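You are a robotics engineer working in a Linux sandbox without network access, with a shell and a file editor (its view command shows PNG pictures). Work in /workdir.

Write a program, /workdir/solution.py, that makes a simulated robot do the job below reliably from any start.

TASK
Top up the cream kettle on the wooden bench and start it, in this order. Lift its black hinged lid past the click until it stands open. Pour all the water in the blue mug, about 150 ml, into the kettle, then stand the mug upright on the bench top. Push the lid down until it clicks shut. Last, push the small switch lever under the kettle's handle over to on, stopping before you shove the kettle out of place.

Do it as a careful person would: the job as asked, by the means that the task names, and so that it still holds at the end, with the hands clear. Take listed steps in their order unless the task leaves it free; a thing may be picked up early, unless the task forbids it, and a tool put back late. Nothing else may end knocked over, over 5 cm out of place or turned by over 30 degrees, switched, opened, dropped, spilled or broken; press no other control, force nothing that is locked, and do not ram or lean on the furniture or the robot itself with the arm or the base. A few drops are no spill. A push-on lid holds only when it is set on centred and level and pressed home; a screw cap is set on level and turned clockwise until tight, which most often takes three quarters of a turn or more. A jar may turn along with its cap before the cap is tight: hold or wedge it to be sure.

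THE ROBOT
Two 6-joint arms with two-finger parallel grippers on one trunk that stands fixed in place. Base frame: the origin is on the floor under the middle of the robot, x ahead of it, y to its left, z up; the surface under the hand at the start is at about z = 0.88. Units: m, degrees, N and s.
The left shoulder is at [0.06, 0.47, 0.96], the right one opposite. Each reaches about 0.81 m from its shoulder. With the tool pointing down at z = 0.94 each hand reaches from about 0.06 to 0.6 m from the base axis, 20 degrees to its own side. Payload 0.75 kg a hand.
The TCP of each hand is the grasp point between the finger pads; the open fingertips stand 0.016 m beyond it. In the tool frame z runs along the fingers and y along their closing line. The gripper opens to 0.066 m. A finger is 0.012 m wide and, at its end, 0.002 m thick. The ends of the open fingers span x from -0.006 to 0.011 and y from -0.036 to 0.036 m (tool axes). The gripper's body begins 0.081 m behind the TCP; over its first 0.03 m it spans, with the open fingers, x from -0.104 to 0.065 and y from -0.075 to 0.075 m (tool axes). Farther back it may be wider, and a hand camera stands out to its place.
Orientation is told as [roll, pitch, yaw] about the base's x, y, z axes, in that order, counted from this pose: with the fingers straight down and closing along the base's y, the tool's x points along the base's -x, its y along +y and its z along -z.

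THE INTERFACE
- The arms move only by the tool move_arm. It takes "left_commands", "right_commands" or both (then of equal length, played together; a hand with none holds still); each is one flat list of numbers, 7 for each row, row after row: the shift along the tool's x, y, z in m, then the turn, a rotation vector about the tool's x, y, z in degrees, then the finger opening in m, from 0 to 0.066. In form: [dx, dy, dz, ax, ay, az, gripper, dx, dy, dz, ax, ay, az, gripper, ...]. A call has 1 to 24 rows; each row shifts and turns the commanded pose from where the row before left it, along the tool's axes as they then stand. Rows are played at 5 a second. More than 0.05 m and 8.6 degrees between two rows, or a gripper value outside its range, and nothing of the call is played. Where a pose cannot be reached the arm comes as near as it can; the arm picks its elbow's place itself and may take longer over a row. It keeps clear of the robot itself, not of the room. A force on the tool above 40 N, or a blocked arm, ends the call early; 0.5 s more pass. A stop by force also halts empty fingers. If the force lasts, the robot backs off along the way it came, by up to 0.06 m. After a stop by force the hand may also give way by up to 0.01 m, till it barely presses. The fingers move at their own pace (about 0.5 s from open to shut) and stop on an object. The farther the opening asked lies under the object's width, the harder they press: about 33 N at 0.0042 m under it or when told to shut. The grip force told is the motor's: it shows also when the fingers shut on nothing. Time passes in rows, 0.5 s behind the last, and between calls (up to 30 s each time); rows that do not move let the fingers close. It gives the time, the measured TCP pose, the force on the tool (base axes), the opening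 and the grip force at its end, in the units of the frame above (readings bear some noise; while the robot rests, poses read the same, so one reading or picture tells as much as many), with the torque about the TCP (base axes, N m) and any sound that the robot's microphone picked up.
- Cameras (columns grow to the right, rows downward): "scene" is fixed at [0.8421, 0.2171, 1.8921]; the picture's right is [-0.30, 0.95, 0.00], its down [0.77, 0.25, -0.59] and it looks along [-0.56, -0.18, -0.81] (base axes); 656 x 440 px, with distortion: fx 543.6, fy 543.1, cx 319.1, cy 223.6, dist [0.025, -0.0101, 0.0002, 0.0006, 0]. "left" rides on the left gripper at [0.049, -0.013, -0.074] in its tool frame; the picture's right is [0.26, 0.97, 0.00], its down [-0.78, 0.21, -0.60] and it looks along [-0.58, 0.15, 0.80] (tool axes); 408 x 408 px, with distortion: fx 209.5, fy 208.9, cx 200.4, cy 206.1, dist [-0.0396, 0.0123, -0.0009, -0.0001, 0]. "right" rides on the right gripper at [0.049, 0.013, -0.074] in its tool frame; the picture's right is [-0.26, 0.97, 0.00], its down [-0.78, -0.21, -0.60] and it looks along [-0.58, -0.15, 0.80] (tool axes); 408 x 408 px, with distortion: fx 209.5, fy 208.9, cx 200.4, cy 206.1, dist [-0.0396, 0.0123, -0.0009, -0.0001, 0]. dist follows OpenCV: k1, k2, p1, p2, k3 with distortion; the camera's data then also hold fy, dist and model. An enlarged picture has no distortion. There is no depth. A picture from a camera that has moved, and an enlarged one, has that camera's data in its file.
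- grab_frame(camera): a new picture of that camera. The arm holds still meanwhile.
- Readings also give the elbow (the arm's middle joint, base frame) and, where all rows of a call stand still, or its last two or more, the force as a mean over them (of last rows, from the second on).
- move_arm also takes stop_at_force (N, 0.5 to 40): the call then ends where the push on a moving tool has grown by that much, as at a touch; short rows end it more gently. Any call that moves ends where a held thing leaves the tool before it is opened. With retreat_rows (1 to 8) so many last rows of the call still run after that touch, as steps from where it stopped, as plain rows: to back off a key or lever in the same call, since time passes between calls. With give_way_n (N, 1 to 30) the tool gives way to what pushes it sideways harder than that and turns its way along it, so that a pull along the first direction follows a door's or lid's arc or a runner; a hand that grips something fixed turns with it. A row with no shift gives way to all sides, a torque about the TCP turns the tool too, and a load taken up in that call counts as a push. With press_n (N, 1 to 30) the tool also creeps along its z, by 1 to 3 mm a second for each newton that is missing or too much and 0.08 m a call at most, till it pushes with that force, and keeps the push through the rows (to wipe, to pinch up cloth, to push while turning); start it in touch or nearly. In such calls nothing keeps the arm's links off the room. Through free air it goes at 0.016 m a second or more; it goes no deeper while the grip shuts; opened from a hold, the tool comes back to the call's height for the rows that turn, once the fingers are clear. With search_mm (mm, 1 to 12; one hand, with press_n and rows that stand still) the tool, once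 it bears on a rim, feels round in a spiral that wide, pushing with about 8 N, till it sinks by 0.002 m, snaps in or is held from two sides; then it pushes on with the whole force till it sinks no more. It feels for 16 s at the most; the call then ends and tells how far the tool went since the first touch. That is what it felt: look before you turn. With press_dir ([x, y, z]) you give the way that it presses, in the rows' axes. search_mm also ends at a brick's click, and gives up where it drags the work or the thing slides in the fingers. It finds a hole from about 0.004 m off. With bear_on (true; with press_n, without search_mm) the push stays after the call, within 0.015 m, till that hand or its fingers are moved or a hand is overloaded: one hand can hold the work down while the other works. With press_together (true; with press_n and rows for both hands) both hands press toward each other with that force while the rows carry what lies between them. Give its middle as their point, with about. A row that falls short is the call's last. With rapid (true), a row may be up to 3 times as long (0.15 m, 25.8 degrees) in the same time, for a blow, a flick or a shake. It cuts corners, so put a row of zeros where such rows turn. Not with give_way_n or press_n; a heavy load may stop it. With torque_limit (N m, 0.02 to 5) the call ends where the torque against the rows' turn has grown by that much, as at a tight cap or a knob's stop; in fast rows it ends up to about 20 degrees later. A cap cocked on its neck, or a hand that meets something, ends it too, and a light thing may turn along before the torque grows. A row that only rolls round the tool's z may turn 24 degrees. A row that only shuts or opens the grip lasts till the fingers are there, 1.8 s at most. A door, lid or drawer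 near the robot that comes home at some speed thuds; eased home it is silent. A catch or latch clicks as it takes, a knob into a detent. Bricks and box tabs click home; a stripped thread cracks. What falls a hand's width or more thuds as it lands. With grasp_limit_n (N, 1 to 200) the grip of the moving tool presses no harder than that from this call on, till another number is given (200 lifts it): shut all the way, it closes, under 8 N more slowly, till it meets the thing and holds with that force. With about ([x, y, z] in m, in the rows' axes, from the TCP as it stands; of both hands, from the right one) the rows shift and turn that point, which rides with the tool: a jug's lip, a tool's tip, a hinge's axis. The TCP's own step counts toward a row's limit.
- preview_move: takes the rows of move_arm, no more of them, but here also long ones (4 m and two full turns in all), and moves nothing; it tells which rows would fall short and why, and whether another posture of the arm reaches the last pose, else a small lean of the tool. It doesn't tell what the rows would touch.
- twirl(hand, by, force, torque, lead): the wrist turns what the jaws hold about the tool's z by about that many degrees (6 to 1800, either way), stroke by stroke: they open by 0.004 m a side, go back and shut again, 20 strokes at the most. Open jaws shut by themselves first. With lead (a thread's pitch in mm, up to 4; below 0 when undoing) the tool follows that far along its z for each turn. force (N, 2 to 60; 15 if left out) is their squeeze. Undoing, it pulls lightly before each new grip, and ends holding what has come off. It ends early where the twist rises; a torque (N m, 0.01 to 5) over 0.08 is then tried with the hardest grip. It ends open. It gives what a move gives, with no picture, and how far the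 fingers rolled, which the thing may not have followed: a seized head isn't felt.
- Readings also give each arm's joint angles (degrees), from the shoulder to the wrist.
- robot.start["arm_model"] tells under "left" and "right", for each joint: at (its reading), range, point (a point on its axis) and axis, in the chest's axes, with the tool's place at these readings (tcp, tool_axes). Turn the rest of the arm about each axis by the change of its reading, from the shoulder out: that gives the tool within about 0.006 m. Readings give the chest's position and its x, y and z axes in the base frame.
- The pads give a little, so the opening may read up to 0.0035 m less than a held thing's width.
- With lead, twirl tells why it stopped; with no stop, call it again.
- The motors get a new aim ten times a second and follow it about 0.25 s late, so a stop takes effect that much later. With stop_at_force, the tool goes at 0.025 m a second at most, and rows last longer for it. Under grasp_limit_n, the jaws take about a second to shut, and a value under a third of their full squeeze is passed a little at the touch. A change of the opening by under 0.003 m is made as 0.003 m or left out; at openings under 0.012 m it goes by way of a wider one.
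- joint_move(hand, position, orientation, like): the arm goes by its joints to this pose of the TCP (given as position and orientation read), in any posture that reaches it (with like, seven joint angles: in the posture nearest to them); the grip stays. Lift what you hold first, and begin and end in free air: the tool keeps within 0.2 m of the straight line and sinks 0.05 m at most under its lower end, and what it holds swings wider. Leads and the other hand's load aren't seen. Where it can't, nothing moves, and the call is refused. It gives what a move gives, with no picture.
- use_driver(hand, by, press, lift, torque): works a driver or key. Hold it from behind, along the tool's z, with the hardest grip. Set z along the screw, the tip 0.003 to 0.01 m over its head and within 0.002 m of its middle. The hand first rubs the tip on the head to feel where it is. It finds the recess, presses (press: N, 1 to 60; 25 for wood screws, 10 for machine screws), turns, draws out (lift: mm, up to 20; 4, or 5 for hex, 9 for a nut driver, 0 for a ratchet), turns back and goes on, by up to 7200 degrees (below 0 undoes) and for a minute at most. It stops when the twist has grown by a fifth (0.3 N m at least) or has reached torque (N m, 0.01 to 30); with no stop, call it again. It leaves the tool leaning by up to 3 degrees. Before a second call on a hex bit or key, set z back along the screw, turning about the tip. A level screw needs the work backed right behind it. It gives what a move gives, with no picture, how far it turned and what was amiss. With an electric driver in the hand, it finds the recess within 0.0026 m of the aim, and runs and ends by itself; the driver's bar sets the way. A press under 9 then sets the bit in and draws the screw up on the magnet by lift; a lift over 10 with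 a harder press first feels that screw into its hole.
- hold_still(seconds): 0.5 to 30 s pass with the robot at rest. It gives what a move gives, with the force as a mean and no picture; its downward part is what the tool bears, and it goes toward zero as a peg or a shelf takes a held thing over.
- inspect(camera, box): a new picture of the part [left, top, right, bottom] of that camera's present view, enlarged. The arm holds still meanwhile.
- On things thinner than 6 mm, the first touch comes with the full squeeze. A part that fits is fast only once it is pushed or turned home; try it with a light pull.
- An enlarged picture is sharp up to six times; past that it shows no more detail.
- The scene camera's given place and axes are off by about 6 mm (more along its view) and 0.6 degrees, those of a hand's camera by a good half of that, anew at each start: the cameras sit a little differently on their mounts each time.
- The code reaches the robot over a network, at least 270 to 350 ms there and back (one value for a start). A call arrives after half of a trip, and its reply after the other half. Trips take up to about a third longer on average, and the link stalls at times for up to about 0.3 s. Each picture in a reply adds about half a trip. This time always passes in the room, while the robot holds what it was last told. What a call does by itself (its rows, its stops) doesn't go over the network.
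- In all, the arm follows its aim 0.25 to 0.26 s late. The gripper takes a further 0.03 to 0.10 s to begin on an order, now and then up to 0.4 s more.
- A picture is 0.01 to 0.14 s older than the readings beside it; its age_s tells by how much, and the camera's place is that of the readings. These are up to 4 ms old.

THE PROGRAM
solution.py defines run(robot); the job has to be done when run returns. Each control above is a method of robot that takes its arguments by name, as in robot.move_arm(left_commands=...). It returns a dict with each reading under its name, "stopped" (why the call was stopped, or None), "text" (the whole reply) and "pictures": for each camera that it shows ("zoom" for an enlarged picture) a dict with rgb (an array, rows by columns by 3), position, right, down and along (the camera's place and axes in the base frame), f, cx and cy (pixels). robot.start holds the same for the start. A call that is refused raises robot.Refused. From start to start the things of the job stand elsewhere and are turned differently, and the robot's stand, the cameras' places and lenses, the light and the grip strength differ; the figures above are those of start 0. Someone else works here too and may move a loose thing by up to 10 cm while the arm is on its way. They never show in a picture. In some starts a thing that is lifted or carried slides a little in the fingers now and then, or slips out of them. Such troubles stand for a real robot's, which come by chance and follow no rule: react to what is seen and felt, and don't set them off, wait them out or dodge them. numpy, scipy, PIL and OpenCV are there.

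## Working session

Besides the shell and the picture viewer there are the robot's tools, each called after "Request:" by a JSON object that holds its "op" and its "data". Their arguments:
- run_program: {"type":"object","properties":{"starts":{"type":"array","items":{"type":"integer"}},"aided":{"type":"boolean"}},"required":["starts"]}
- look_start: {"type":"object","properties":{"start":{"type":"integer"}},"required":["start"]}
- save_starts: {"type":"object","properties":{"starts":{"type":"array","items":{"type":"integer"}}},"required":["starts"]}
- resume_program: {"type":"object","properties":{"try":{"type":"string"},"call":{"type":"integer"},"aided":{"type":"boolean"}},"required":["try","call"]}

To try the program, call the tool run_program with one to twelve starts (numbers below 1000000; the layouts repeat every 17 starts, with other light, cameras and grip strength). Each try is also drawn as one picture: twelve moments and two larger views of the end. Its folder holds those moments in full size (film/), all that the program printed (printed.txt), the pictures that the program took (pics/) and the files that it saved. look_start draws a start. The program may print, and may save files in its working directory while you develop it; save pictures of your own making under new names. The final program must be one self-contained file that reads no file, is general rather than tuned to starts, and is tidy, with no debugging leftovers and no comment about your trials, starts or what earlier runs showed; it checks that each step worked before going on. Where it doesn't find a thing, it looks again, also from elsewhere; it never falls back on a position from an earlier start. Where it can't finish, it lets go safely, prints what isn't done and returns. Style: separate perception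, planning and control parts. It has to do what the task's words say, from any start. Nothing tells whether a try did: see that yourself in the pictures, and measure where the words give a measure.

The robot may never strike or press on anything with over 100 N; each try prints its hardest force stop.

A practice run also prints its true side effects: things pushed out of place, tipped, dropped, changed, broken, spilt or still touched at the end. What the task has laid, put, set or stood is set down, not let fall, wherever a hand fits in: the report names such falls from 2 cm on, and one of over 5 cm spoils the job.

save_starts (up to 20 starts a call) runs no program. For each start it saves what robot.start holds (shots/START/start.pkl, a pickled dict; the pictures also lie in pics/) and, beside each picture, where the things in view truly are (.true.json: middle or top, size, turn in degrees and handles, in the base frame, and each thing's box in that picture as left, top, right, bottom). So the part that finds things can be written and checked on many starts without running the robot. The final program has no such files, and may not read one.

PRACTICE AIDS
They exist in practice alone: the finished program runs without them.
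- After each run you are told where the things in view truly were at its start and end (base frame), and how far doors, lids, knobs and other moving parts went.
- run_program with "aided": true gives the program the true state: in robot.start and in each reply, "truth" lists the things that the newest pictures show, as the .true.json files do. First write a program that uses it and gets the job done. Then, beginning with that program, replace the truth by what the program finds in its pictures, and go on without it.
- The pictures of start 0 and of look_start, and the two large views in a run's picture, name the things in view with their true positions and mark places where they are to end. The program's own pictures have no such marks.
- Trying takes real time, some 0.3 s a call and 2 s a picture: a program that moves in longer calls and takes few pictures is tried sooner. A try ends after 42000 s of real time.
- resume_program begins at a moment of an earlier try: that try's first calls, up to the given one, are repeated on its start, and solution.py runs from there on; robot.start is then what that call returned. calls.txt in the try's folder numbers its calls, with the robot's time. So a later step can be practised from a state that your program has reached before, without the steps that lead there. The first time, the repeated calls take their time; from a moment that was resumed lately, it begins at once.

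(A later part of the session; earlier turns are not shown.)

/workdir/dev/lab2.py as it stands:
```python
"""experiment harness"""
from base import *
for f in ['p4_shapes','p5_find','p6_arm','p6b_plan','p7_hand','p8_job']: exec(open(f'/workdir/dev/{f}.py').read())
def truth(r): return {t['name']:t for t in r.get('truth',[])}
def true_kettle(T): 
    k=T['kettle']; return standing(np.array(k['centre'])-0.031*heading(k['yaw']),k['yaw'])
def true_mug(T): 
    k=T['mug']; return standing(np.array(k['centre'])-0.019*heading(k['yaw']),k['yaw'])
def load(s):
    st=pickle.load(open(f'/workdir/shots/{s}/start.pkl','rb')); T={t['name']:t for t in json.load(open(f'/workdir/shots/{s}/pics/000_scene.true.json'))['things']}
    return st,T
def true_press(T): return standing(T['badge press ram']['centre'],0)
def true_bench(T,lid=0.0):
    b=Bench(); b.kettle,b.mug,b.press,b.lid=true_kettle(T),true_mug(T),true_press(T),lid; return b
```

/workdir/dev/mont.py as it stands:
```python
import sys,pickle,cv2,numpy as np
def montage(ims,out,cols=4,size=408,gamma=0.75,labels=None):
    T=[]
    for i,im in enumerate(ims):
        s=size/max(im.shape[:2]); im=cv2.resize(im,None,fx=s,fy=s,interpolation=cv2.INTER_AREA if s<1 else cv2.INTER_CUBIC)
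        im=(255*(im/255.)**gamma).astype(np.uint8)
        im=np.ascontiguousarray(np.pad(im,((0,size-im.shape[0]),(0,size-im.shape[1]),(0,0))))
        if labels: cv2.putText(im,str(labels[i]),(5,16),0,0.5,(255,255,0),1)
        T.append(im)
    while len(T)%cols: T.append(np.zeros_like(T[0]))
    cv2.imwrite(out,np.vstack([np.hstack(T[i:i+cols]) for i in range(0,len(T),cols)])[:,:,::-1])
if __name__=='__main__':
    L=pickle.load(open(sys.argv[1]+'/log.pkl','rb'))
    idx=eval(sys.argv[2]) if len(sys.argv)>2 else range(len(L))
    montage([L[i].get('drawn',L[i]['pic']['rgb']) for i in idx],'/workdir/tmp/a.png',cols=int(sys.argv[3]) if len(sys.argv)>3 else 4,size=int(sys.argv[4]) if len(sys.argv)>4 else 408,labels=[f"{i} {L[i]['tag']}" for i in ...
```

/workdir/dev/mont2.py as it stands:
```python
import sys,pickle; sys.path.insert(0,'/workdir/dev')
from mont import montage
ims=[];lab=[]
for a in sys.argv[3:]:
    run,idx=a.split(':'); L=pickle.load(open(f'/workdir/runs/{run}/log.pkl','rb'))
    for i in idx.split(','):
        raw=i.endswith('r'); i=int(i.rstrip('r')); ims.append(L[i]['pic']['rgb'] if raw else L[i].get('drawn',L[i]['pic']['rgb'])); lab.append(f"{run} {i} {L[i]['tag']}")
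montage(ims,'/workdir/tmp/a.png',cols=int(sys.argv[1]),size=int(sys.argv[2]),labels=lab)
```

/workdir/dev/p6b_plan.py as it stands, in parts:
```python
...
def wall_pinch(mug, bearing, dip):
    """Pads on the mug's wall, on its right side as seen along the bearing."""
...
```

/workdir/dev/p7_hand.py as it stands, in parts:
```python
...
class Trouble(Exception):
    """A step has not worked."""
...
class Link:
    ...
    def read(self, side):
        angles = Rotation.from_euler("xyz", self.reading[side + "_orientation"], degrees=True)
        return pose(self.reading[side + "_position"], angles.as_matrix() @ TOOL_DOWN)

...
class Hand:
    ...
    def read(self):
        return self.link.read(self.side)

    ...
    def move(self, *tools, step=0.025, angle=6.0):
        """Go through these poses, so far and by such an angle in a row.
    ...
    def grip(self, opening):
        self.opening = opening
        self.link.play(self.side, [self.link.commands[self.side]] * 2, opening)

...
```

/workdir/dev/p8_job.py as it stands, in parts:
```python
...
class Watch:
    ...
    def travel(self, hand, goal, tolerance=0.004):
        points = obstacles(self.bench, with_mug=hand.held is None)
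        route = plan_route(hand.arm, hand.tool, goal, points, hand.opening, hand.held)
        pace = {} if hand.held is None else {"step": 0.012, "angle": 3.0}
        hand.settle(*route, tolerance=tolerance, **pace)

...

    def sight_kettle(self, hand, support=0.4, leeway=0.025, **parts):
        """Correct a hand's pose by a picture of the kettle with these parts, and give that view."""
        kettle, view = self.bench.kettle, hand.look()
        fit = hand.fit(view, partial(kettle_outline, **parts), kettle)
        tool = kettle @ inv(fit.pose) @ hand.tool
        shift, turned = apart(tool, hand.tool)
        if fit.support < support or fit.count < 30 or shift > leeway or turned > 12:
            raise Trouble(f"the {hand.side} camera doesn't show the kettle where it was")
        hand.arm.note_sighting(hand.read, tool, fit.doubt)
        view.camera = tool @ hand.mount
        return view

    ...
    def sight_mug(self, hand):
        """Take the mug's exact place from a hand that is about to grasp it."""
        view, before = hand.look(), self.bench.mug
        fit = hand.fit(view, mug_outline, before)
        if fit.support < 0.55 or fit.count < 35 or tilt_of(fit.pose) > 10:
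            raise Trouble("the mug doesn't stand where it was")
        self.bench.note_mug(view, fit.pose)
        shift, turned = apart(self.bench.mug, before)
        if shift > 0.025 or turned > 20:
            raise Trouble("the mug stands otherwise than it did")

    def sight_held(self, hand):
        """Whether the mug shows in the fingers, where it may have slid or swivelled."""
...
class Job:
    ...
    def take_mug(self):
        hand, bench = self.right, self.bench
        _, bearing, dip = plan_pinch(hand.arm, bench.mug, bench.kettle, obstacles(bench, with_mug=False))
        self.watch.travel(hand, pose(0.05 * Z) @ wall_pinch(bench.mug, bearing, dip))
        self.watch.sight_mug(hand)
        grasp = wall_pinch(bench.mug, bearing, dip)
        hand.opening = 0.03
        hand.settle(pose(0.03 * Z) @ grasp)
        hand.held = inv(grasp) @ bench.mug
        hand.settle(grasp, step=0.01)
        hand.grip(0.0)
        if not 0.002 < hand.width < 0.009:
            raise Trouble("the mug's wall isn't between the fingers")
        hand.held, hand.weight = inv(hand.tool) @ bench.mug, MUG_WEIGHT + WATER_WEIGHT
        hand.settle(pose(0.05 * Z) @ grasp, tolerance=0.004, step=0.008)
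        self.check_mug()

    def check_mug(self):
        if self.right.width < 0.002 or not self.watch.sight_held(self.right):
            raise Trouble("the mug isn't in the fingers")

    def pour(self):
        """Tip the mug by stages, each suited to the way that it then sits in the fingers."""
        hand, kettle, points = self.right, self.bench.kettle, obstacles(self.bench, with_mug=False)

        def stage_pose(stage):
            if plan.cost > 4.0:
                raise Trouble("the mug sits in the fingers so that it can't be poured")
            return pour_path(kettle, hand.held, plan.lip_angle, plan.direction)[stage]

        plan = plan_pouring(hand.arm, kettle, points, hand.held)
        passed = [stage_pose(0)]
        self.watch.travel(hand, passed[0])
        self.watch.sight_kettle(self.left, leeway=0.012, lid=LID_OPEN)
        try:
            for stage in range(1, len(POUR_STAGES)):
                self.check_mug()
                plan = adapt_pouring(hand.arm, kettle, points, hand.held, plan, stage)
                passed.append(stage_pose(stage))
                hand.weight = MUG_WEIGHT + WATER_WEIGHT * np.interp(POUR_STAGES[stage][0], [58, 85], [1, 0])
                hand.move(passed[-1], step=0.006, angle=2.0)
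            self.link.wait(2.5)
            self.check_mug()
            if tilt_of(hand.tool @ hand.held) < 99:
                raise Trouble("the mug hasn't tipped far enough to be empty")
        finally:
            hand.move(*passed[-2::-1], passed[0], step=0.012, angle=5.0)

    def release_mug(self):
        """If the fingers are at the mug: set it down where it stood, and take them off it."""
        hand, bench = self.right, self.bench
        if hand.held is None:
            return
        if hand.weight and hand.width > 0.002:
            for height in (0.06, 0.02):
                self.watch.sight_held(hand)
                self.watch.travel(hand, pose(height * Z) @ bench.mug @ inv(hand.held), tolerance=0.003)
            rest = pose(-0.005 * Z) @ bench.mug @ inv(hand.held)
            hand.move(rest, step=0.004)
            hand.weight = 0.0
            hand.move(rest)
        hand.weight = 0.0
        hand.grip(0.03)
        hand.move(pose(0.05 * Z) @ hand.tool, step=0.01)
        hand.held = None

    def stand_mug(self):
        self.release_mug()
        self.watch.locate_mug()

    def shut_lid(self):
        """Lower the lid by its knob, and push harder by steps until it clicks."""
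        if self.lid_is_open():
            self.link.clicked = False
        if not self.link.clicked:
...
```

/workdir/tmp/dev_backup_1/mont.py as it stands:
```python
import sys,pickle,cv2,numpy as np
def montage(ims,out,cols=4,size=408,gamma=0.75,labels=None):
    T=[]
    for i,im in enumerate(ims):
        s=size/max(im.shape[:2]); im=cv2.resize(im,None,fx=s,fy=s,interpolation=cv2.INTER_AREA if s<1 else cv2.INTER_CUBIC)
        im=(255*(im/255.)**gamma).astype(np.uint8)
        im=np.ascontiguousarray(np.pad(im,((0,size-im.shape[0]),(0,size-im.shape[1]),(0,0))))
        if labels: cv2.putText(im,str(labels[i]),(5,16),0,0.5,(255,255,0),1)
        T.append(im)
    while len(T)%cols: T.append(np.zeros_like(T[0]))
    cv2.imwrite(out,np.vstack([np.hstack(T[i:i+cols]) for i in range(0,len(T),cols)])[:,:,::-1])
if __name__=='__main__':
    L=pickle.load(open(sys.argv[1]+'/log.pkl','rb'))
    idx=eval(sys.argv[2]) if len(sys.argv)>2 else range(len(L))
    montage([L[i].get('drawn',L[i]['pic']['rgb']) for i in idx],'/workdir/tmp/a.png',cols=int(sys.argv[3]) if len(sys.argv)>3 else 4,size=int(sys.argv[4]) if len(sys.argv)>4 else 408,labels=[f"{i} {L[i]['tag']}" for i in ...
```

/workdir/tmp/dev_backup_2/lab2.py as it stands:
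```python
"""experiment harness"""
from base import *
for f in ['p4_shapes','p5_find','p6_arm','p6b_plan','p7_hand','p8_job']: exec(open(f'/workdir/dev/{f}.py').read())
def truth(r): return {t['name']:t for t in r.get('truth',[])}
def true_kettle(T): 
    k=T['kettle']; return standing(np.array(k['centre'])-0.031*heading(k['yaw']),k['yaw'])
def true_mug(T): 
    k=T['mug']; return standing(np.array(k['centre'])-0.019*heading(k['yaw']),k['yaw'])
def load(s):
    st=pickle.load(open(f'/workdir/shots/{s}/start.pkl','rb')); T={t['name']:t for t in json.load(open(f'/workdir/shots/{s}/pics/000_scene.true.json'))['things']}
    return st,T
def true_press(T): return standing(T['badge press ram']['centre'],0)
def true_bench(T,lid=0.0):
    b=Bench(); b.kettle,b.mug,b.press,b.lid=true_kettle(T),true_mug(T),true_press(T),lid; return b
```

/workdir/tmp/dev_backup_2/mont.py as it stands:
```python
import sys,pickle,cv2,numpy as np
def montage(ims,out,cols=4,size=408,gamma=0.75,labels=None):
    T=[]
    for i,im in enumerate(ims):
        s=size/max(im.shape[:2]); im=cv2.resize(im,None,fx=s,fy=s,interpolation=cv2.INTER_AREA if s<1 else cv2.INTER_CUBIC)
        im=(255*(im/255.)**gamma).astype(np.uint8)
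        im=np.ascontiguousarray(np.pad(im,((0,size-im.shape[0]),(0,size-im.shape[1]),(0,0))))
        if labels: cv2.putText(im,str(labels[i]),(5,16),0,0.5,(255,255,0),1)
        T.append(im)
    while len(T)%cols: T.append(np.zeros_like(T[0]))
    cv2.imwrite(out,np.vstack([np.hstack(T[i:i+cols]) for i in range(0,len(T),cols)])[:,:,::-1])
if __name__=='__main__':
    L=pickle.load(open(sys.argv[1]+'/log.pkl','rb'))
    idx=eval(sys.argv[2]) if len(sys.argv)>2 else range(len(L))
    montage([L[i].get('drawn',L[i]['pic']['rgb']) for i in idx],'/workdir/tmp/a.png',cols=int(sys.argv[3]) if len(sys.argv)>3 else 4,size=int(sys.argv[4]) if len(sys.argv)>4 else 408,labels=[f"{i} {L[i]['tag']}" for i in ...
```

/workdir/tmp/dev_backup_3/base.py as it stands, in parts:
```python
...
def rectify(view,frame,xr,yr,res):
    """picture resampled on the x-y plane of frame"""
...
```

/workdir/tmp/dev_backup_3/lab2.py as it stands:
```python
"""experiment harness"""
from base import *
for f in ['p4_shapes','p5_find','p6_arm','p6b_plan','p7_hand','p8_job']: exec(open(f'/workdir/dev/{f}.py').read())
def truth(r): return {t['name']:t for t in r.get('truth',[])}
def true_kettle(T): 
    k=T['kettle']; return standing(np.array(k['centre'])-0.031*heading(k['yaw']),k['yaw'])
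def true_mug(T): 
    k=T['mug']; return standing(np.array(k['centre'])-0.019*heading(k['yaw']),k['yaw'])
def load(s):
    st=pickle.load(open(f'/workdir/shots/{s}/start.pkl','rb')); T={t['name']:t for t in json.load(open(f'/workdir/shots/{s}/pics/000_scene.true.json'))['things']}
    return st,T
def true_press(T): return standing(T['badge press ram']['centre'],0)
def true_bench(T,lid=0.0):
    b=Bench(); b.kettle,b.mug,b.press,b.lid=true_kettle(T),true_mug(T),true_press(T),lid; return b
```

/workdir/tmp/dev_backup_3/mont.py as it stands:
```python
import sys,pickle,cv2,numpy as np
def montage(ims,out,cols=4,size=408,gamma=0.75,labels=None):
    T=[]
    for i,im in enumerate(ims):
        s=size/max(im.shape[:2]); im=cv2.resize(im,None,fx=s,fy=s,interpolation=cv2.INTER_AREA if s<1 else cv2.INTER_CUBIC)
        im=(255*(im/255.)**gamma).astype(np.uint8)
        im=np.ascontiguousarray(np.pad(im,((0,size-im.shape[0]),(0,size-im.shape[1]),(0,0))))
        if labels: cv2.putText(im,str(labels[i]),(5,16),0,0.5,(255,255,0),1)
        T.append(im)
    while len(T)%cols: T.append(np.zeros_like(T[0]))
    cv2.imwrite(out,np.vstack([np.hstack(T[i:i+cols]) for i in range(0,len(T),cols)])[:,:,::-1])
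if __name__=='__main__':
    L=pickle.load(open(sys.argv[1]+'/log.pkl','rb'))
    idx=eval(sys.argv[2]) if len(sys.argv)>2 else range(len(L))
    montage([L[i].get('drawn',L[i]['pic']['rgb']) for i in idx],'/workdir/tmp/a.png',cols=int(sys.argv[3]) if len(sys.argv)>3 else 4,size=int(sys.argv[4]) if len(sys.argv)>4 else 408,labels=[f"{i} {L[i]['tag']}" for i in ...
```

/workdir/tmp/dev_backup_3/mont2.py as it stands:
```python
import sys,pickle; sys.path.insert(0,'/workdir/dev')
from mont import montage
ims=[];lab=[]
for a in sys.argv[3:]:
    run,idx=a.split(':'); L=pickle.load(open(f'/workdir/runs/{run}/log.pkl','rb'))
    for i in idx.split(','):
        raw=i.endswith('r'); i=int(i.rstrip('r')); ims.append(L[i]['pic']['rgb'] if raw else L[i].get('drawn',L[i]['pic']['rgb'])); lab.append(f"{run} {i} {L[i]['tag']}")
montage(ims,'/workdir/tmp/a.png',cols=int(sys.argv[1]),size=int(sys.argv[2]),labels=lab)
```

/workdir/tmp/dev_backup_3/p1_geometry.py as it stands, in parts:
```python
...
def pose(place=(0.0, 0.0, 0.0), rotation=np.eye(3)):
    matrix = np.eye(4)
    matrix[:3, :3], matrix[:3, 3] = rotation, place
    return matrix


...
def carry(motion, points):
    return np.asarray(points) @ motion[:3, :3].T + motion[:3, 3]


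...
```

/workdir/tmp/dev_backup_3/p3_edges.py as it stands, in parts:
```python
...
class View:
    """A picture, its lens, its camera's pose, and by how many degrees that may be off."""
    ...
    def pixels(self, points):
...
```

Request:
{"op": "run_program", "data": {"starts": [24,25,26,27,30,28], "aided": true}}

```text
start 24: the program ran to its end; ended at 202 s after 121 calls; force stops 0; side effects: none; picture: runs/019_start24/film.png
truly, at the start (base frame, m): kettle lid middle [0.449, -0.071, 1.095], turned to -0.0 degrees (shut 0.0, open 82.0); mug middle [0.329, -0.343, 0.927], turned 73.0 degrees; kettle middle [0.45, -0.043, 0.994], turned 90.0 degrees; merchandise bench top [0.615, -0.35, 0.88], turned -90.0 degrees; kettle switch middle [0.547, -0.019, 0.918], turned to -0.0 degrees (shut 0.0, open 14.0); heat press heat knob middle [0.4, 0.477, 0.932], turned to 0.0 degrees (shut 0.0, open 270.0); heat press power switch middle [0.406, 0.427, 0.934], turned to -12.0 degrees (shut -12.0, open 12.0); badge blank middle [0.35, -0.654, 0.882], turned -90.0 degrees; badge press ram middle [0.565, -0.3, 1.027], slid to -0.0 (shut 0.0, open 0.078); badge blank middle [0.44, -0.654, 0.882], turned -90.0 degrees; heat press lid middle [0.579, 0.7, 1.217], turned to 55.0 degrees (shut -1.0, open 55.0); badge press lever middle [0.621, -0.3, 1.255], turned to -0.0 degrees (shut 0.0, open 60.0); badge blank middle [0.53, -0.654, 0.882], turned -90.0 degrees
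truly, at the end (base frame, m): kettle lid middle [0.448, -0.069, 1.095], turned to -0.0 degrees (shut 0.0, open 82.0); mug middle [0.332, -0.338, 0.927], turned 70.0 degrees; kettle middle [0.449, -0.041, 0.994], turned 89.0 degrees; merchandise bench top [0.615, -0.35, 0.88], turned -90.0 degrees; kettle switch middle [0.545, -0.019, 0.909], turned to 14.0 degrees (shut 0.0, open 14.0); badge press lever middle [0.621, -0.3, 1.255], turned to -0.0 degrees (shut 0.0, open 60.0); badge press ram middle [0.565, -0.3, 1.027], slid to -0.0 (shut 0.0, open 0.078); kettle base middle [0.45, -0.074, 0.891], turned 90.0 degrees
truly, parts that move: kettle lid turns from 0 (shut) to 82 (open) degrees: -0 at the start, -0 to 82 on the way, -0 at the end; kettle switch turns from 0 (shut) to 14 (open) degrees: -0 at the start, -0 to 14 on the way, 14 at the end; heat press heat knob turns from 0 (shut) to 270 (open) degrees: 0 at the start, 0 to 0 on the way, 0 at the end; heat press power switch turns from -12 (shut) to 12 (open) degrees: -12 at the start, -12 to -12 on the way, -12 at the end; badge press ram slides from 0 (shut) to 78 (open) mm: -0 at the start, -0 to -0 on the way, -0 at the end; heat press lid turns from -1 (shut) to 55 (open) degrees: 55 at the start, 55 to 55 on the way, 55 at the end; badge press lever turns from 0 (shut) to 60 (open) degrees: -0 at the start, -0 to -0 on the way, -0 at the end
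Done.

start 25: the program ran to its end; ended at 203 s after 119 calls; force stops 0; side effects: none; picture: runs/019_start25/film.png
truly, at the start (base frame, m): kettle lid middle [0.391, 0.003, 1.095], turned to -0.0 degrees (shut 0.0, open 82.0); mug middle [0.411, -0.237, 0.927], turned 80.0 degrees; kettle middle [0.392, 0.031, 0.994], turned 90.0 degrees; merchandise bench top [0.615, -0.45, 0.88], turned -90.0 degrees; kettle switch middle [0.489, 0.055, 0.918], turned to -0.0 degrees (shut 0.0, open 14.0); heat press heat knob middle [0.4, 0.377, 0.932], turned to 0.0 degrees (shut 0.0, open 270.0); heat press power switch middle [0.406, 0.327, 0.934], turned to -12.0 degrees (shut -12.0, open 12.0); badge blank middle [0.292, -0.58, 0.882], turned -90.0 degrees; badge press ram middle [0.565, -0.4, 1.027], slid to -0.0 (shut 0.0, open 0.078); badge blank middle [0.382, -0.58, 0.882], turned -90.0 degrees; heat press lid middle [0.579, 0.6, 1.217], turned to 55.0 degrees (shut -1.0, open 55.0); badge press lever middle [0.621, -0.4, 1.255], turned to -0.0 degrees (shut 0.0, open 60.0); badge blank middle [0.472, -0.58, 0.882], turned -90.0 degrees
truly, at the end (base frame, m): kettle lid middle [0.39, 0.004, 1.095], turned to -0.0 degrees (shut 0.0, open 82.0); mug middle [0.408, -0.239, 0.927], turned 83.0 degrees; kettle middle [0.392, 0.032, 0.994], turned 88.0 degrees; kettle switch middle [0.488, 0.052, 0.909], turned to 14.0 degrees (shut 0.0, open 14.0); heat press power switch middle [0.406, 0.327, 0.934], turned to -12.0 degrees (shut -12.0, open 12.0); heat press heat knob middle [0.4, 0.377, 0.932], turned to 0.0 degrees (shut 0.0, open 270.0); kettle base middle [0.392, 0.0, 0.891], turned 90.0 degrees
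truly, parts that move: kettle lid turns from 0 (shut) to 82 (open) degrees: -0 at the start, -0 to 82 on the way, -0 at the end; kettle switch turns from 0 (shut) to 14 (open) degrees: -0 at the start, -0 to 14 on the way, 14 at the end; heat press heat knob turns from 0 (shut) to 270 (open) degrees: 0 at the start, 0 to 0 on the way, 0 at the end; heat press power switch turns from -12 (shut) to 12 (open) degrees: -12 at the start, -12 to -12 on the way, -12 at the end; badge press ram slides from 0 (shut) to 78 (open) mm: -0 at the start, -0 to -0 on the way, -0 at the end; heat press lid turns from -1 (shut) to 55 (open) degrees: 55 at the start, 55 to 55 on the way, 55 at the end; badge press lever turns from 0 (shut) to 60 (open) degrees: -0 at the start, -0 to -0 on the way, -0 at the end
Done.

start 26: the program ran to its end; ended at 214 s after 124 calls; force stops 0; side effects: none; picture: runs/019_start26/film.png
truly, at the start (base frame, m): kettle lid middle [0.403, 0.003, 1.095], turned to -0.0 degrees (shut 0.0, open 82.0); mug middle [0.51, -0.246, 0.927], turned -68.0 degrees; kettle middle [0.404, 0.031, 0.994], turned 90.0 degrees; merchandise bench top [0.615, -0.45, 0.88], turned -90.0 degrees; kettle switch middle [0.501, 0.055, 0.918], turned to -0.0 degrees (shut 0.0, open 14.0); heat press power switch middle [0.406, 0.327, 0.934], turned to -12.0 degrees (shut -12.0, open 12.0); badge blank middle [0.304, -0.58, 0.882], turned -90.0 degrees; badge press ram middle [0.565, -0.4, 1.027], slid to -0.0 (shut 0.0, open 0.078); badge blank middle [0.394, -0.58, 0.882], turned -90.0 degrees; heat press lid middle [0.579, 0.6, 1.217], turned to 55.0 degrees (shut -1.0, open 55.0); badge press lever middle [0.621, -0.4, 1.255], turned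 to -0.0 degrees (shut 0.0, open 60.0); badge blank middle [0.484, -0.58, 0.882], turned -90.0 degrees
truly, at the end (base frame, m): kettle lid middle [0.401, 0.008, 1.095], turned to -0.0 degrees (shut 0.0, open 82.0); mug middle [0.511, -0.25, 0.927], turned -74.0 degrees; kettle middle [0.402, 0.036, 0.994], turned 90.0 degrees; merchandise bench top [0.615, -0.45, 0.88], turned -90.0 degrees; kettle switch middle [0.497, 0.059, 0.909], turned to 14.0 degrees (shut 0.0, open 14.0); kettle base middle [0.404, 0.0, 0.891], turned 90.0 degrees; badge press ram middle [0.565, -0.4, 1.027], slid to -0.0 (shut 0.0, open 0.078); badge press lever middle [0.621, -0.4, 1.255], turned to -0.0 degrees (shut 0.0, open 60.0)
truly, parts that move: kettle lid turns from 0 (shut) to 82 (open) degrees: -0 at the start, -0 to 82 on the way, -0 at the end; kettle switch turns from 0 (shut) to 14 (open) degrees: -0 at the start, -0 to 14 on the way, 14 at the end; heat press power switch turns from -12 (shut) to 12 (open) degrees: -12 at the start, -12 to -12 on the way, -12 at the end; badge press ram slides from 0 (shut) to 78 (open) mm: -0 at the start, -0 to -0 on the way, -0 at the end; heat press lid turns from -1 (shut) to 55 (open) degrees: 55 at the start, 55 to 55 on the way, 55 at the end; badge press lever turns from 0 (shut) to 60 (open) degrees: -0 at the start, -0 to -0 on the way, -0 at the end
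Done.

start 27: the program ran to its end; ended at 214 s after 125 calls; force stops 0; side effects: none; picture: runs/019_start27/film.png
truly, at the start (base frame, m): kettle lid middle [0.449, -0.019, 1.095], turned to -0.0 degrees (shut 0.0, open 82.0); mug middle [0.378, -0.323, 0.927], turned 154.0 degrees; kettle middle [0.45, 0.009, 0.994], turned 90.0 degrees; merchandise bench top [0.615, -0.4, 0.88], turned -90.0 degrees; kettle switch middle [0.547, 0.033, 0.918], turned to -0.0 degrees (shut 0.0, open 14.0); heat press heat knob middle [0.4, 0.427, 0.932], turned to 0.0 degrees (shut 0.0, open 270.0); heat press power switch middle [0.406, 0.377, 0.934], turned to -12.0 degrees (shut -12.0, open 12.0); badge blank middle [0.35, -0.602, 0.882], turned -90.0 degrees; badge press ram middle [0.565, -0.35, 1.027], slid to -0.0 (shut 0.0, open 0.078); heat press lid middle [0.579, 0.65, 1.217], turned to 55.0 degrees (shut -1.0, open 55.0); badge blank middle [0.44, -0.602, 0.882], turned -90.0 degrees; badge press lever middle [0.621, -0.35, 1.255], turned to -0.0 degrees (shut 0.0, open 60.0); badge blank middle [0.53, -0.602, 0.882], turned -90.0 degrees
truly, at the end (base frame, m): kettle lid middle [0.444, -0.017, 1.095], turned to -0.0 degrees (shut 0.0, open 82.0); mug middle [0.381, -0.322, 0.927], turned 148.0 degrees; kettle middle [0.447, 0.011, 0.994], turned 86.0 degrees; merchandise bench top [0.615, -0.4, 0.88], turned -90.0 degrees; kettle switch middle [0.544, 0.029, 0.909], turned to 14.0 degrees (shut 0.0, open 14.0); badge press ram middle [0.565, -0.35, 1.027], slid to -0.0 (shut 0.0, open 0.078); badge press lever middle [0.621, -0.35, 1.255], turned to -0.0 degrees (shut 0.0, open 60.0); kettle base middle [0.45, -0.022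, 0.891], turned 90.0 degrees; heat press power switch middle [0.406, 0.377, 0.934], turned to -12.0 degrees (shut -12.0, open 12.0); heat press heat knob middle [0.4, 0.427, 0.932], turned to 0.0 degrees (shut 0.0, open 270.0)
truly, parts that move: kettle lid turns from 0 (shut) to 82 (open) degrees: -0 at the start, -0 to 82 on the way, -0 at the end; kettle switch turns from 0 (shut) to 14 (open) degrees: -0 at the start, -0 to 14 on the way, 14 at the end; heat press heat knob turns from 0 (shut) to 270 (open) degrees: 0 at the start, 0 to 0 on the way, 0 at the end; heat press power switch turns from -12 (shut) to 12 (open) degrees: -12 at the start, -12 to -12 on the way, -12 at the end; badge press ram slides from 0 (shut) to 78 (open) mm: -0 at the start, -0 to -0 on the way, -0 at the end; heat press lid turns from -1 (shut) to 55 (open) degrees: 55 at the start, 55 to 55 on the way, 55 at the end; badge press lever turns from 0 (shut) to 60 (open) degrees: -0 at the start, -0 to -0 on the way, -0 at the end
Done.

start 30: the program ran to its end; ended at 213 s after 118 calls; force stops 0; side effects: none; picture: runs/019_start30/film.png
truly, at the start (base frame, m): kettle lid middle [0.449, 0.024, 1.095], turned to -0.0 degrees (shut 0.0, open 82.0); mug middle [0.38, -0.275, 0.927], turned 29.0 degrees; kettle middle [0.45, 0.052, 0.994], turned 90.0 degrees; merchandise bench top [0.615, -0.25, 0.88], turned -90.0 degrees; kettle switch middle [0.547, 0.076, 0.918], turned to -0.0 degrees (shut 0.0, open 14.0); heat press power switch middle [0.406, 0.527, 0.934], turned to -12.0 degrees (shut -12.0, open 12.0); heat press heat knob middle [0.4, 0.577, 0.932], turned to 0.0 degrees (shut 0.0, open 270.0); badge blank middle [0.35, -0.559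, 0.882], turned -90.0 degrees; badge blank middle [0.44, -0.559, 0.882], turned -90.0 degrees; badge blank middle [0.53, -0.559, 0.882], turned -90.0 degrees; badge press ram middle [0.565, -0.2, 1.027], slid to -0.0 (shut 0.0, open 0.078); heat press lid middle [0.579, 0.8, 1.217], turned to 55.0 degrees (shut -1.0, open 55.0); badge press lever middle [0.621, -0.2, 1.255], turned to -0.0 degrees (shut 0.0, open 60.0)
truly, at the end (base frame, m): kettle lid middle [0.446, 0.027, 1.095], turned to -0.0 degrees (shut 0.0, open 82.0); mug middle [0.379, -0.278, 0.927], turned 29.0 degrees; kettle middle [0.447, 0.055, 0.994], turned 89.0 degrees; merchandise bench top [0.615, -0.25, 0.88], turned -90.0 degrees; kettle switch middle [0.543, 0.077, 0.909], turned to 14.0 degrees (shut 0.0, open 14.0); badge press ram middle [0.565, -0.2, 1.027], slid to -0.0 (shut 0.0, open 0.078); badge press lever middle [0.621, -0.2, 1.255], turned to -0.0 degrees (shut 0.0, open 60.0); kettle base middle [0.45, 0.021, 0.891], turned 90.0 degrees
truly, parts that move: kettle lid turns from 0 (shut) to 82 (open) degrees: -0 at the start, -0 to 82 on the way, -0 at the end; kettle switch turns from 0 (shut) to 14 (open) degrees: -0 at the start, -0 to 14 on the way, 14 at the end; heat press power switch turns from -12 (shut) to 12 (open) degrees: -12 at the start, -12 to -12 on the way, -12 at the end; heat press heat knob turns from 0 (shut) to 270 (open) degrees: 0 at the start, 0 to 0 on the way, 0 at the end; badge press ram slides from 0 (shut) to 78 (open) mm: -0 at the start, -0 to -0 on the way, -0 at the end; heat press lid turns from -1 (shut) to 55 (open) degrees: 55 at the start, 55 to 55 on the way, 55 at the end; badge press lever turns from 0 (shut) to 60 (open) degrees: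 -0 at the start, -0 to -0 on the way, -0 at the end
Done.

start 28: the program ran to its end; ended at 210 s after 125 calls; force stops 0; side effects: none; picture: runs/019_start28/film.png
truly, at the start (base frame, m): kettle lid middle [0.504, -0.047, 1.095], turned to -0.0 degrees (shut 0.0, open 82.0); mug middle [0.362, -0.275, 0.927], turned -89.0 degrees; kettle middle [0.505, -0.019, 0.994], turned 90.0 degrees; merchandise bench top [0.565, -0.5, 0.88], turned -90.0 degrees; kettle switch middle [0.602, 0.005, 0.918], turned to -0.0 degrees (shut 0.0, open 14.0); heat press lid middle [0.529, 0.55, 1.217], turned to 55.0 degrees (shut -1.0, open 55.0); badge press ram middle [0.515, -0.45, 1.027], slid to -0.0 (shut 0.0, open 0.078); heat press heat knob middle [0.35, 0.327, 0.932], turned to 0.0 degrees (shut 0.0, open 270.0); badge press lever middle [0.571, -0.45, 1.255], turned to -0.0 degrees (shut 0.0, open 60.0); heat press power switch middle [0.356, 0.277, 0.934], turned to -12.0 degrees (shut -12.0, open 12.0); badge blank middle [0.405, -0.63, 0.882], turned -90.0 degrees; badge blank middle [0.495, -0.63, 0.882], turned -90.0 degrees; badge blank middle [0.585, -0.63, 0.882], turned -90.0 degrees
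truly, at the end (base frame, m): kettle lid middle [0.504, -0.045, 1.095], turned to -0.0 degrees (shut 0.0, open 82.0); mug middle [0.361, -0.276, 0.927], turned -94.0 degrees; kettle middle [0.505, -0.017, 0.994], turned 88.0 degrees; merchandise bench top [0.565, -0.5, 0.88], turned -90.0 degrees; kettle switch middle [0.602, 0.003, 0.909], turned to 14.0 degrees (shut 0.0, open 14.0); heat press power switch middle [0.356, 0.277, 0.934], turned to -12.0 degrees (shut -12.0, open 12.0); heat press heat knob middle [0.35, 0.327, 0.932], turned to 0.0 degrees (shut 0.0, open 270.0); badge press lever middle [0.571, -0.45, 1.255], turned to -0.0 degrees (shut 0.0, open 60.0); badge press ram middle [0.515, -0.45, 1.027], slid to -0.0 (shut 0.0, open 0.078); kettle base middle [0.505, -0.05, 0.891], turned 90.0 degrees
truly, parts that move: kettle lid turns from 0 (shut) to 82 (open) degrees: -0 at the start, -0 to 82 on the way, -0 at the end; kettle switch turns from 0 (shut) to 14 (open) degrees: -0 at the start, -0 to 14 on the way, 14 at the end; heat press lid turns from -1 (shut) to 55 (open) degrees: 55 at the start, 55 to 55 on the way, 55 at the end; badge press ram slides from 0 (shut) to 78 (open) mm: -0 at the start, -0 to -0 on the way, -0 at the end; heat press heat knob turns from 0 (shut) to 270 (open) degrees: 0 at the start, 0 to 0 on the way, 0 at the end; badge press lever turns from 0 (shut) to 60 (open) degrees: -0 at the start, -0 to -0 on the way, -0 at the end; heat press power switch turns from -12 (shut) to 12 (open) degrees: -12 at the start, -12 to -12 on the way, -12 at the end
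Done.
```

```bash
cd /workdir/dev; cat ../solution.py; python3 summ.py 019; for s in 7 8 9 10 11 13; do python3 - <<E
import json
T={t['name']:t for t in json.load(open('/workdir/shots/$s/pics/000_scene.true.json'))['things']}
print($s,T['mug']['centre'],T['mug']['yaw'],T['kettle']['centre'])
E
done
```

```text
import sys; sys.path.insert(0,'/workdir/dev')
from lab3 import run
019_start24 kettle 2.5 1 | sup sv 0.77/204 rim 0.79/82 knob 0.56/62 mug 0.97/62 held 0.69/32 sw 0.56/38 | dip 46-49 depth 18-19 err 7 | F 5.5 8.0 4.5 read 26
019_start25 kettle 1.5 2 | sup sv 0.78/187 rim 0.79/96 knob 0.64/66 mug 1.00/79 held 0.81/47 sw 0.62/68 | dip 49-54 depth 16-21 err 9 | F 7.0 6.0 3.0 read 23
019_start26 kettle 5.4 1 | sup sv 0.69/146 rim 0.75/94 knob 0.62/61 mug 0.63/37 held 0.77/27 sw 0.56/52 | dip 43-48 depth 14-16 err 4 | F 5.5 8.0 4.5 read 27
019_start27 kettle 5.6 4 | sup sv 0.69/156 rim 0.78/105 knob 0.58/55 mug 0.86/64 held 0.74/46 sw 0.53/36 | dip 43-48 depth 16-18 err 5 | F 5.5 8.0 3.0 read 26
019_start28 kettle 2.3 2 | sup sv 0.78/212 rim 0.81/108 knob 0.58/54 mug 0.86/55 held 0.88/47 sw 0.58/41 | dip 44-47 depth 14-16 err 3 | F 8.5 8.0 1.5 read 27
019_start30 kettle 4.6 1 | sup sv 0.67/154 rim 0.75/93 knob 0.60/63 mug 0.99/73 held 0.88/41 sw 0.61/47 | dip 39-41 depth 16-18 err 9 | F 7.0 8.0 4.5 read 28
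7 [0.329, -0.343, 0.927] 73.0 [0.45, -0.043, 0.994]
8 [0.411, -0.237, 0.927] 80.0 [0.392, 0.031, 0.994]
9 [0.51, -0.246, 0.927] -68.0 [0.404, 0.031, 0.994]
10 [0.378, -0.323, 0.927] 154.0 [0.45, 0.009, 0.994]
11 [0.362, -0.275, 0.927] -89.0 [0.505, -0.019, 0.994]
13 [0.38, -0.275, 0.927] 29.0 [0.45, 0.052, 0.994]
```

```bash
cd /workdir; for r in 018_start1 018_start12 019_start25 019_start26 019_start27 019_start28; do echo $r; grep -E " held |planned" runs/$r/trace.txt | sed -E 's/.*dip ([0-9]+) depth ([0-9.]+) ahead (-?[0-9.]+) roll (-?[0-9.]+)( tilt ([0-9]+).* g ([0-9.]+))?.*/t\6:\1,\2,\3,\7/' | tr '\n' ' '; echo; done; grep -E "mug" runs/019_start26/trace.txt | head -8 | cut -c1-140; python3 dev/mont2.py 4 380 019_start26:10,11,12,13 019_start27:40,33,34,35 2>&1 | tail -1; grep switch_on runs/019_start27/trace.txt
```

```text
018_start1
t:46,20.7,7.5, t3:48,20.3,8.7,0.0071 t25:55,19.2,3.1,0.0057 t41:55,15.7,2.0,0.005 t48:55,14.9,-0.1,0.005 t60:54,14.6,0.3,0.0049 t73:55,15.0,-0.3,0.0049 t87:55,14.6,-0.2,0.0049 t110:57,15.1,-2.3,0.0049 t20:55,14.2,0.2,0.0049 t2:54,14.4,1.2,0.0048 
018_start12
t:38,16.9,10.7, t12:49,15.2,4.3,0.0058 t24:50,15.5,3.2,0.0058 t41:51,15.3,2.0,0.0055 t52:52,16.0,0.8,0.0055 t57:52,15.7,-1.0,0.0055 t73:52,15.5,-1.0,0.0055 t87:52,15.5,-1.0,0.0055 t109:50,14.6,0.2,0.0055 t18:51,14.4,0.7,0.0055 t6:54,14.7,1.1,0.0052 
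019_start25
t:46,20.7,7.0, t3:49,20.8,5.2,0.0057 t24:50,21.2,3.4,0.0054 t40:52,19.6,2.8,0.0048 t49:54,17.7,1.8,0.0045 t60:52,16.5,3.5,0.0045 t73:52,16.6,3.3,0.0045 t87:53,16.7,2.0,0.0045 t108:51,16.0,2.9,0.0045 t21:51,15.9,4.2,0.0045 t2:53,15.9,3.0,0.0045 
019_start26
t:38,16.6,10.4, t6:43,15.7,10.3,0.0059 t23:44,15.2,8.9,0.0056 t38:44,15.1,7.3,0.0056 t49:44,15.0,6.5,0.0053 t61:44,14.8,6.4,0.0053 t73:44,14.6,6.2,0.0053 t87:44,14.6,6.0,0.0053 t110:48,13.8,5.8,0.0053 t17:44,14.2,6.0,0.0053 t1:43,14.0,6.8,0.0053 
019_start27
t:38,17.7,10.2, t7:44,17.5,6.2,0.0068 t24:43,16.7,5.4,0.0068 t41:43,16.4,4.4,0.0068 t51:43,16.2,4.1,0.0068 t61:44,16.9,4.0,0.0068 t73:44,17.1,3.2,0.0068 t87:44,17.0,2.5,0.0068 t109:44,16.8,2.3,0.0068 t24:44,16.9,3.7,0.0068 t3:48,15.5,2.5,0.0061 
019_start28
t:38,17.7,11.6, t8:45,15.8,6.3,0.0059 t23:44,15.2,6.0,0.0056 t37:46,15.8,3.8,0.0056 t50:45,15.1,3.6,0.0056 t60:45,14.8,3.9,0.0056 t73:45,15.0,4.2,0.0056 t87:44,14.7,4.5,0.0052 t109:44,14.5,3.9,0.0052 t17:45,14.3,4.5,0.0052 t2:47,15.0,4.2,0.0052 
    mug [ 501.  -235.7] -71 0.01 err [ 1.7 -5.   0.7] -3
    mug [ 502.  -229.2] -68 0.88 err [2.2 1.7 1. ] 0
11 70.0 take_mug r sup 0.63 37 shift 3.2 0.5 
    mug [ 500.9 -229.2] -68 0.61 err [ 1.   1.6 -2.2] 0
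12 78.1 take_mug held 0.81 33 dip 43 depth 15.7 ahead 10.3 roll 2.2 tilt 6/7 err [-0.3  5.6 -1.9] g 0.0059 str 0.75
21 117.2 release_mug held 0.89 30 dip 44 depth 14.2 ahead 6.0 roll -5.5 tilt 17/17 err [ 0.9  1.5 -2.3] g 0.0053 str 0.79
22 124.5 release_mug held 0.86 30 dip 43 depth 14.0 ahead 6.8 roll -4.7 tilt 1/1 err [ 1.7  3.7 -2.8] g 0.0053 str 0.78
    mug [ 506.9 -233.9] -71 1.19 err [4.1 0.3 0.9] 3
IndexError: list index out of range
32 186.7 switch_on l sup 0.55 92 shift 2.6 0.3 
33 191.2 switch_on l sup 0.65 58 shift 2.2 0.3 
34 193.7 switch_on l sup 0.59 40 shift 1.8 0.1 
35 203.8 switch_on l sup 0.53 36 shift 1.7 0.2 
```

```bash
cd /workdir; python3 dev/mont2.py 4 380 019_start26:10,11,12 019_start27:11,32,33,34,35
```

```text
(no output)
```

View /workdir/tmp/a.png

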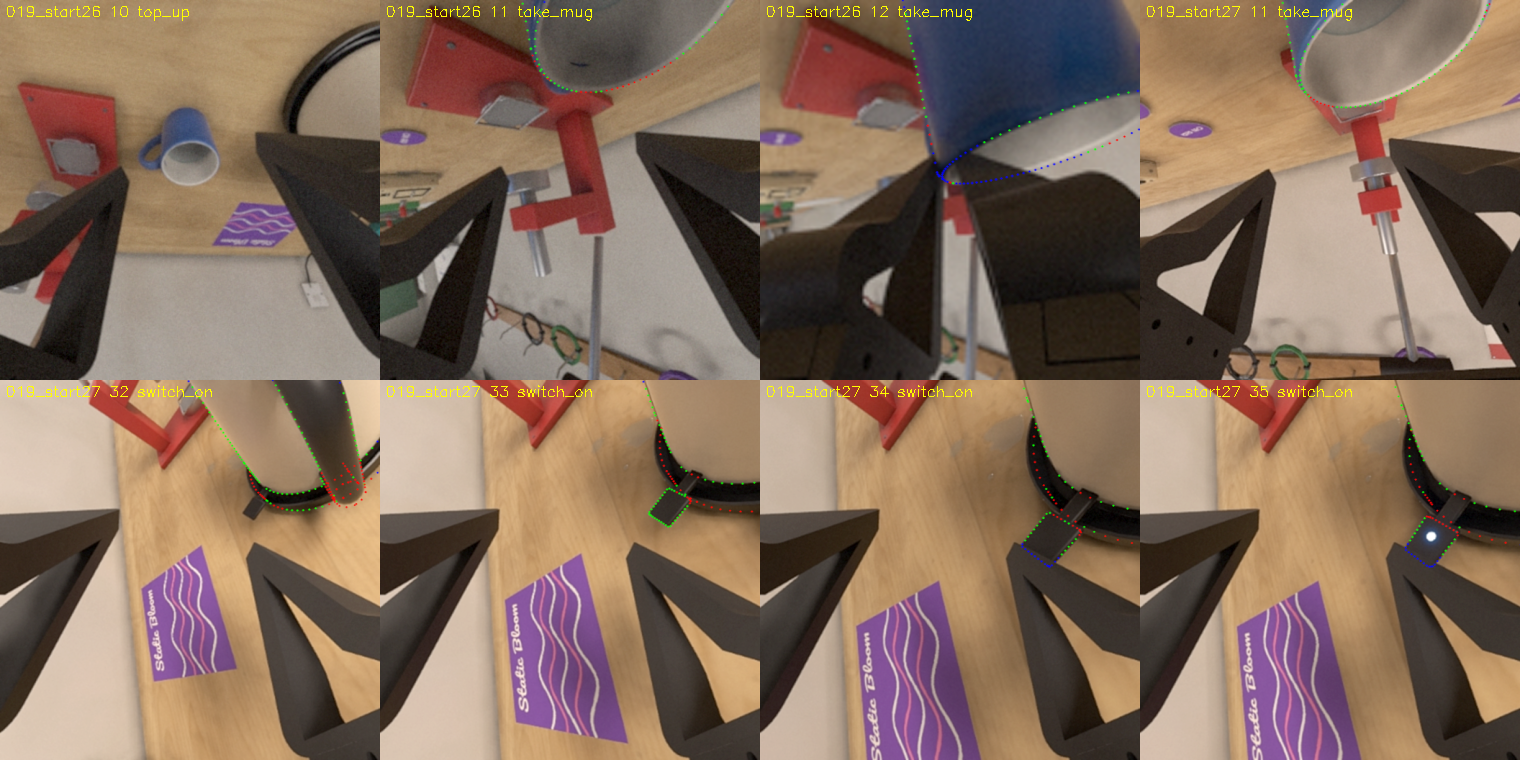

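```bash
cd /workdir/dev; python3 - <<'E'
def sub(f,a,b):
    s=open(f).read(); assert s.count(a)==1,(f,a,s.count(a)); open(f,'w').write(s.replace(a,b))
sub('p8_job.py','self.watch.travel(hand, pose(0.05 * Z) @ wall_pinch(bench.mug, bearing, dip))','self.watch.travel(hand, pose(0.035 * Z) @ wall_pinch(bench.mug, bearing, dip) @ pose(-0.04 * Z))')
sub('p8_job.py','if fit.support < 0.55 or fit.count < 35 or tilt_of','if fit.support < 0.5 or fit.count < 30 or tilt_of')
sub('p8_job.py','support=0.4, leeway=0.025','support=0.36, leeway=0.025')
sub('p8_job.py','fit.count < 30 or shift > leeway','fit.count < 24 or shift > leeway')
sub('p8_job.py','''            raise Trouble("the mug isn't in the fingers")
''','''            raise Trouble("the mug isn't in the fingers")
        if carry(inv(self.right.held), TIP_EDGE)[2] > MUG_HEIGHT - 0.01:
            raise Trouble("the mug is sliding out of the fingers")
''')
sub('p8_job.py','''        self.watch.travel(hand, passed[0])
        self.watch.sight_kettle(self.left, leeway=0.012, lid=LID_OPEN)
        try:
''','''        self.watch.sight_kettle(self.left, leeway=0.012, lid=LID_OPEN)
        self.watch.travel(hand, passed[0])
        self.watch.sight_kettle(self.left, leeway=0.012, lid=LID_OPEN)
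        try:
''')
s=open('p8_job.py').read(); a=s.index('    def release_mug'); b=s.index('    def stand_mug')
s=s[:a]+'''    def release_mug(self):
        """If the fingers are at the mug: set it down, unless it has slipped out, and take them off it."""
        hand = self.right
        if hand.held is None:
            return
        if hand.weight:
            hand.grip(0.0)
            if hand.width > 0.002:
                self.lower_mug()
        hand.weight = 0.0
        hand.grip(0.03)
        hand.move(pose(0.05 * Z) @ hand.tool, step=0.01)
        hand.held = None

    def lower_mug(self):
        """Bring the mug upright to where it stood, and let the bench take its weight."""
        hand, place = self.right, self.bench.mug
        for height in (0.06, 0.02):
            self.watch.sight_held(hand)
            self.watch.travel(hand, pose(height * Z) @ place @ inv(hand.held), tolerance=0.003)
        rest = pose(-0.005 * Z) @ place @ inv(hand.held)
        hand.move(rest, step=0.004)
        hand.weight = 0.0
        hand.move(rest)

'''+s[b:]
open('p8_job.py','w').write(s)
E
cat > t13.py <<'E'
from lab2 import *
L=pickle.load(open(f'/workdir/runs/{sys.argv[1]}/log.pkl','rb')); ims=[];lab=[]
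S=[(i,l) for i,l in enumerate(L) if l['side']=='scene']; K=true_kettle(L[0]['truth'])
for i,l in (S[0],S[-1]):
    v=View(l['pic']); v.camera=l['camera']; ims.append(rectify(v,pose(K[:3,3]),(-0.15,0.25),(-0.3,0.1),0.0008)); lab.append(str(i))
montage(ims,'/workdir/tmp/a.png',cols=2,size=500,labels=lab)
E
python3 t13.py 019_start27
```

```text
(no output)
```

View /workdir/tmp/a.png

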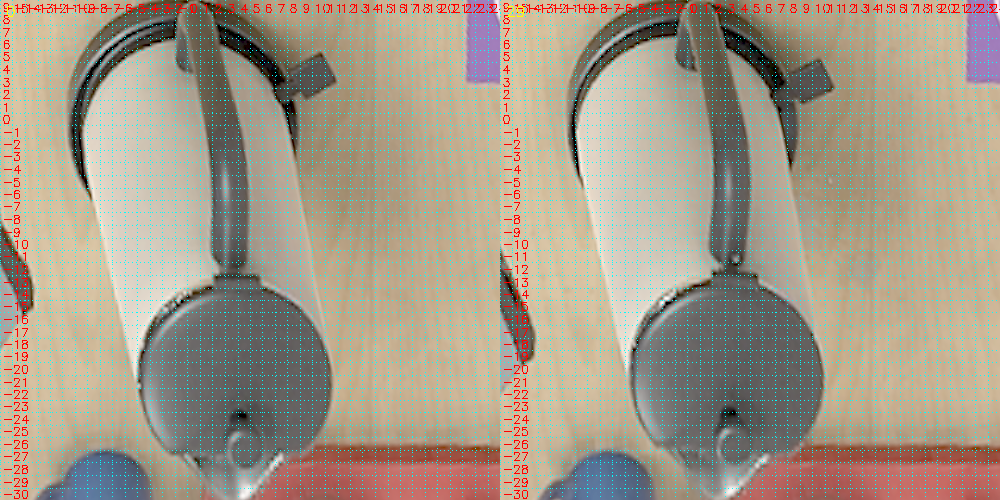

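```bash
cd /workdir/dev; cat > t13.py <<'E'
from lab2 import *
import glob
ims=[];lab=[]
for d in sorted(sum([glob.glob(f'/workdir/runs/{p}*') for p in sys.argv[1:]],[])):
    L=pickle.load(open(d+'/log.pkl','rb')); S=[l for l in L if l['tag']=='switch_on']
    if not S: continue
    l=S[0]; v=View(l['pic']); v.camera=l['at']@inv(l['fit'])@l['camera']; K=l['kettle']
    xs=np.arange(-0.02,0.26,0.0008); ys=np.arange(0.04,-0.24,-0.0008); P=np.stack([*np.meshgrid(xs,ys),np.zeros((len(ys),len(xs)))],-1)+K[:3,3]
    uv=v.pixels(P).astype(np.float32); im=cv2.remap(l['pic']['rgb'],uv[...,0],uv[...,1],cv2.INTER_CUBIC)
    f=im.astype(np.float32); m=np.median(f[f.sum(2)>150],0); im=np.clip(128+(f/m-1)*260,0,255).astype(np.uint8)
    ims.append(im); lab.append(d.split('/')[-1])
montage(ims,'/workdir/tmp/a.png',cols=6,size=260,labels=lab)
E
python3 t13.py 016 017 018 019
```

```text
(no output)
```

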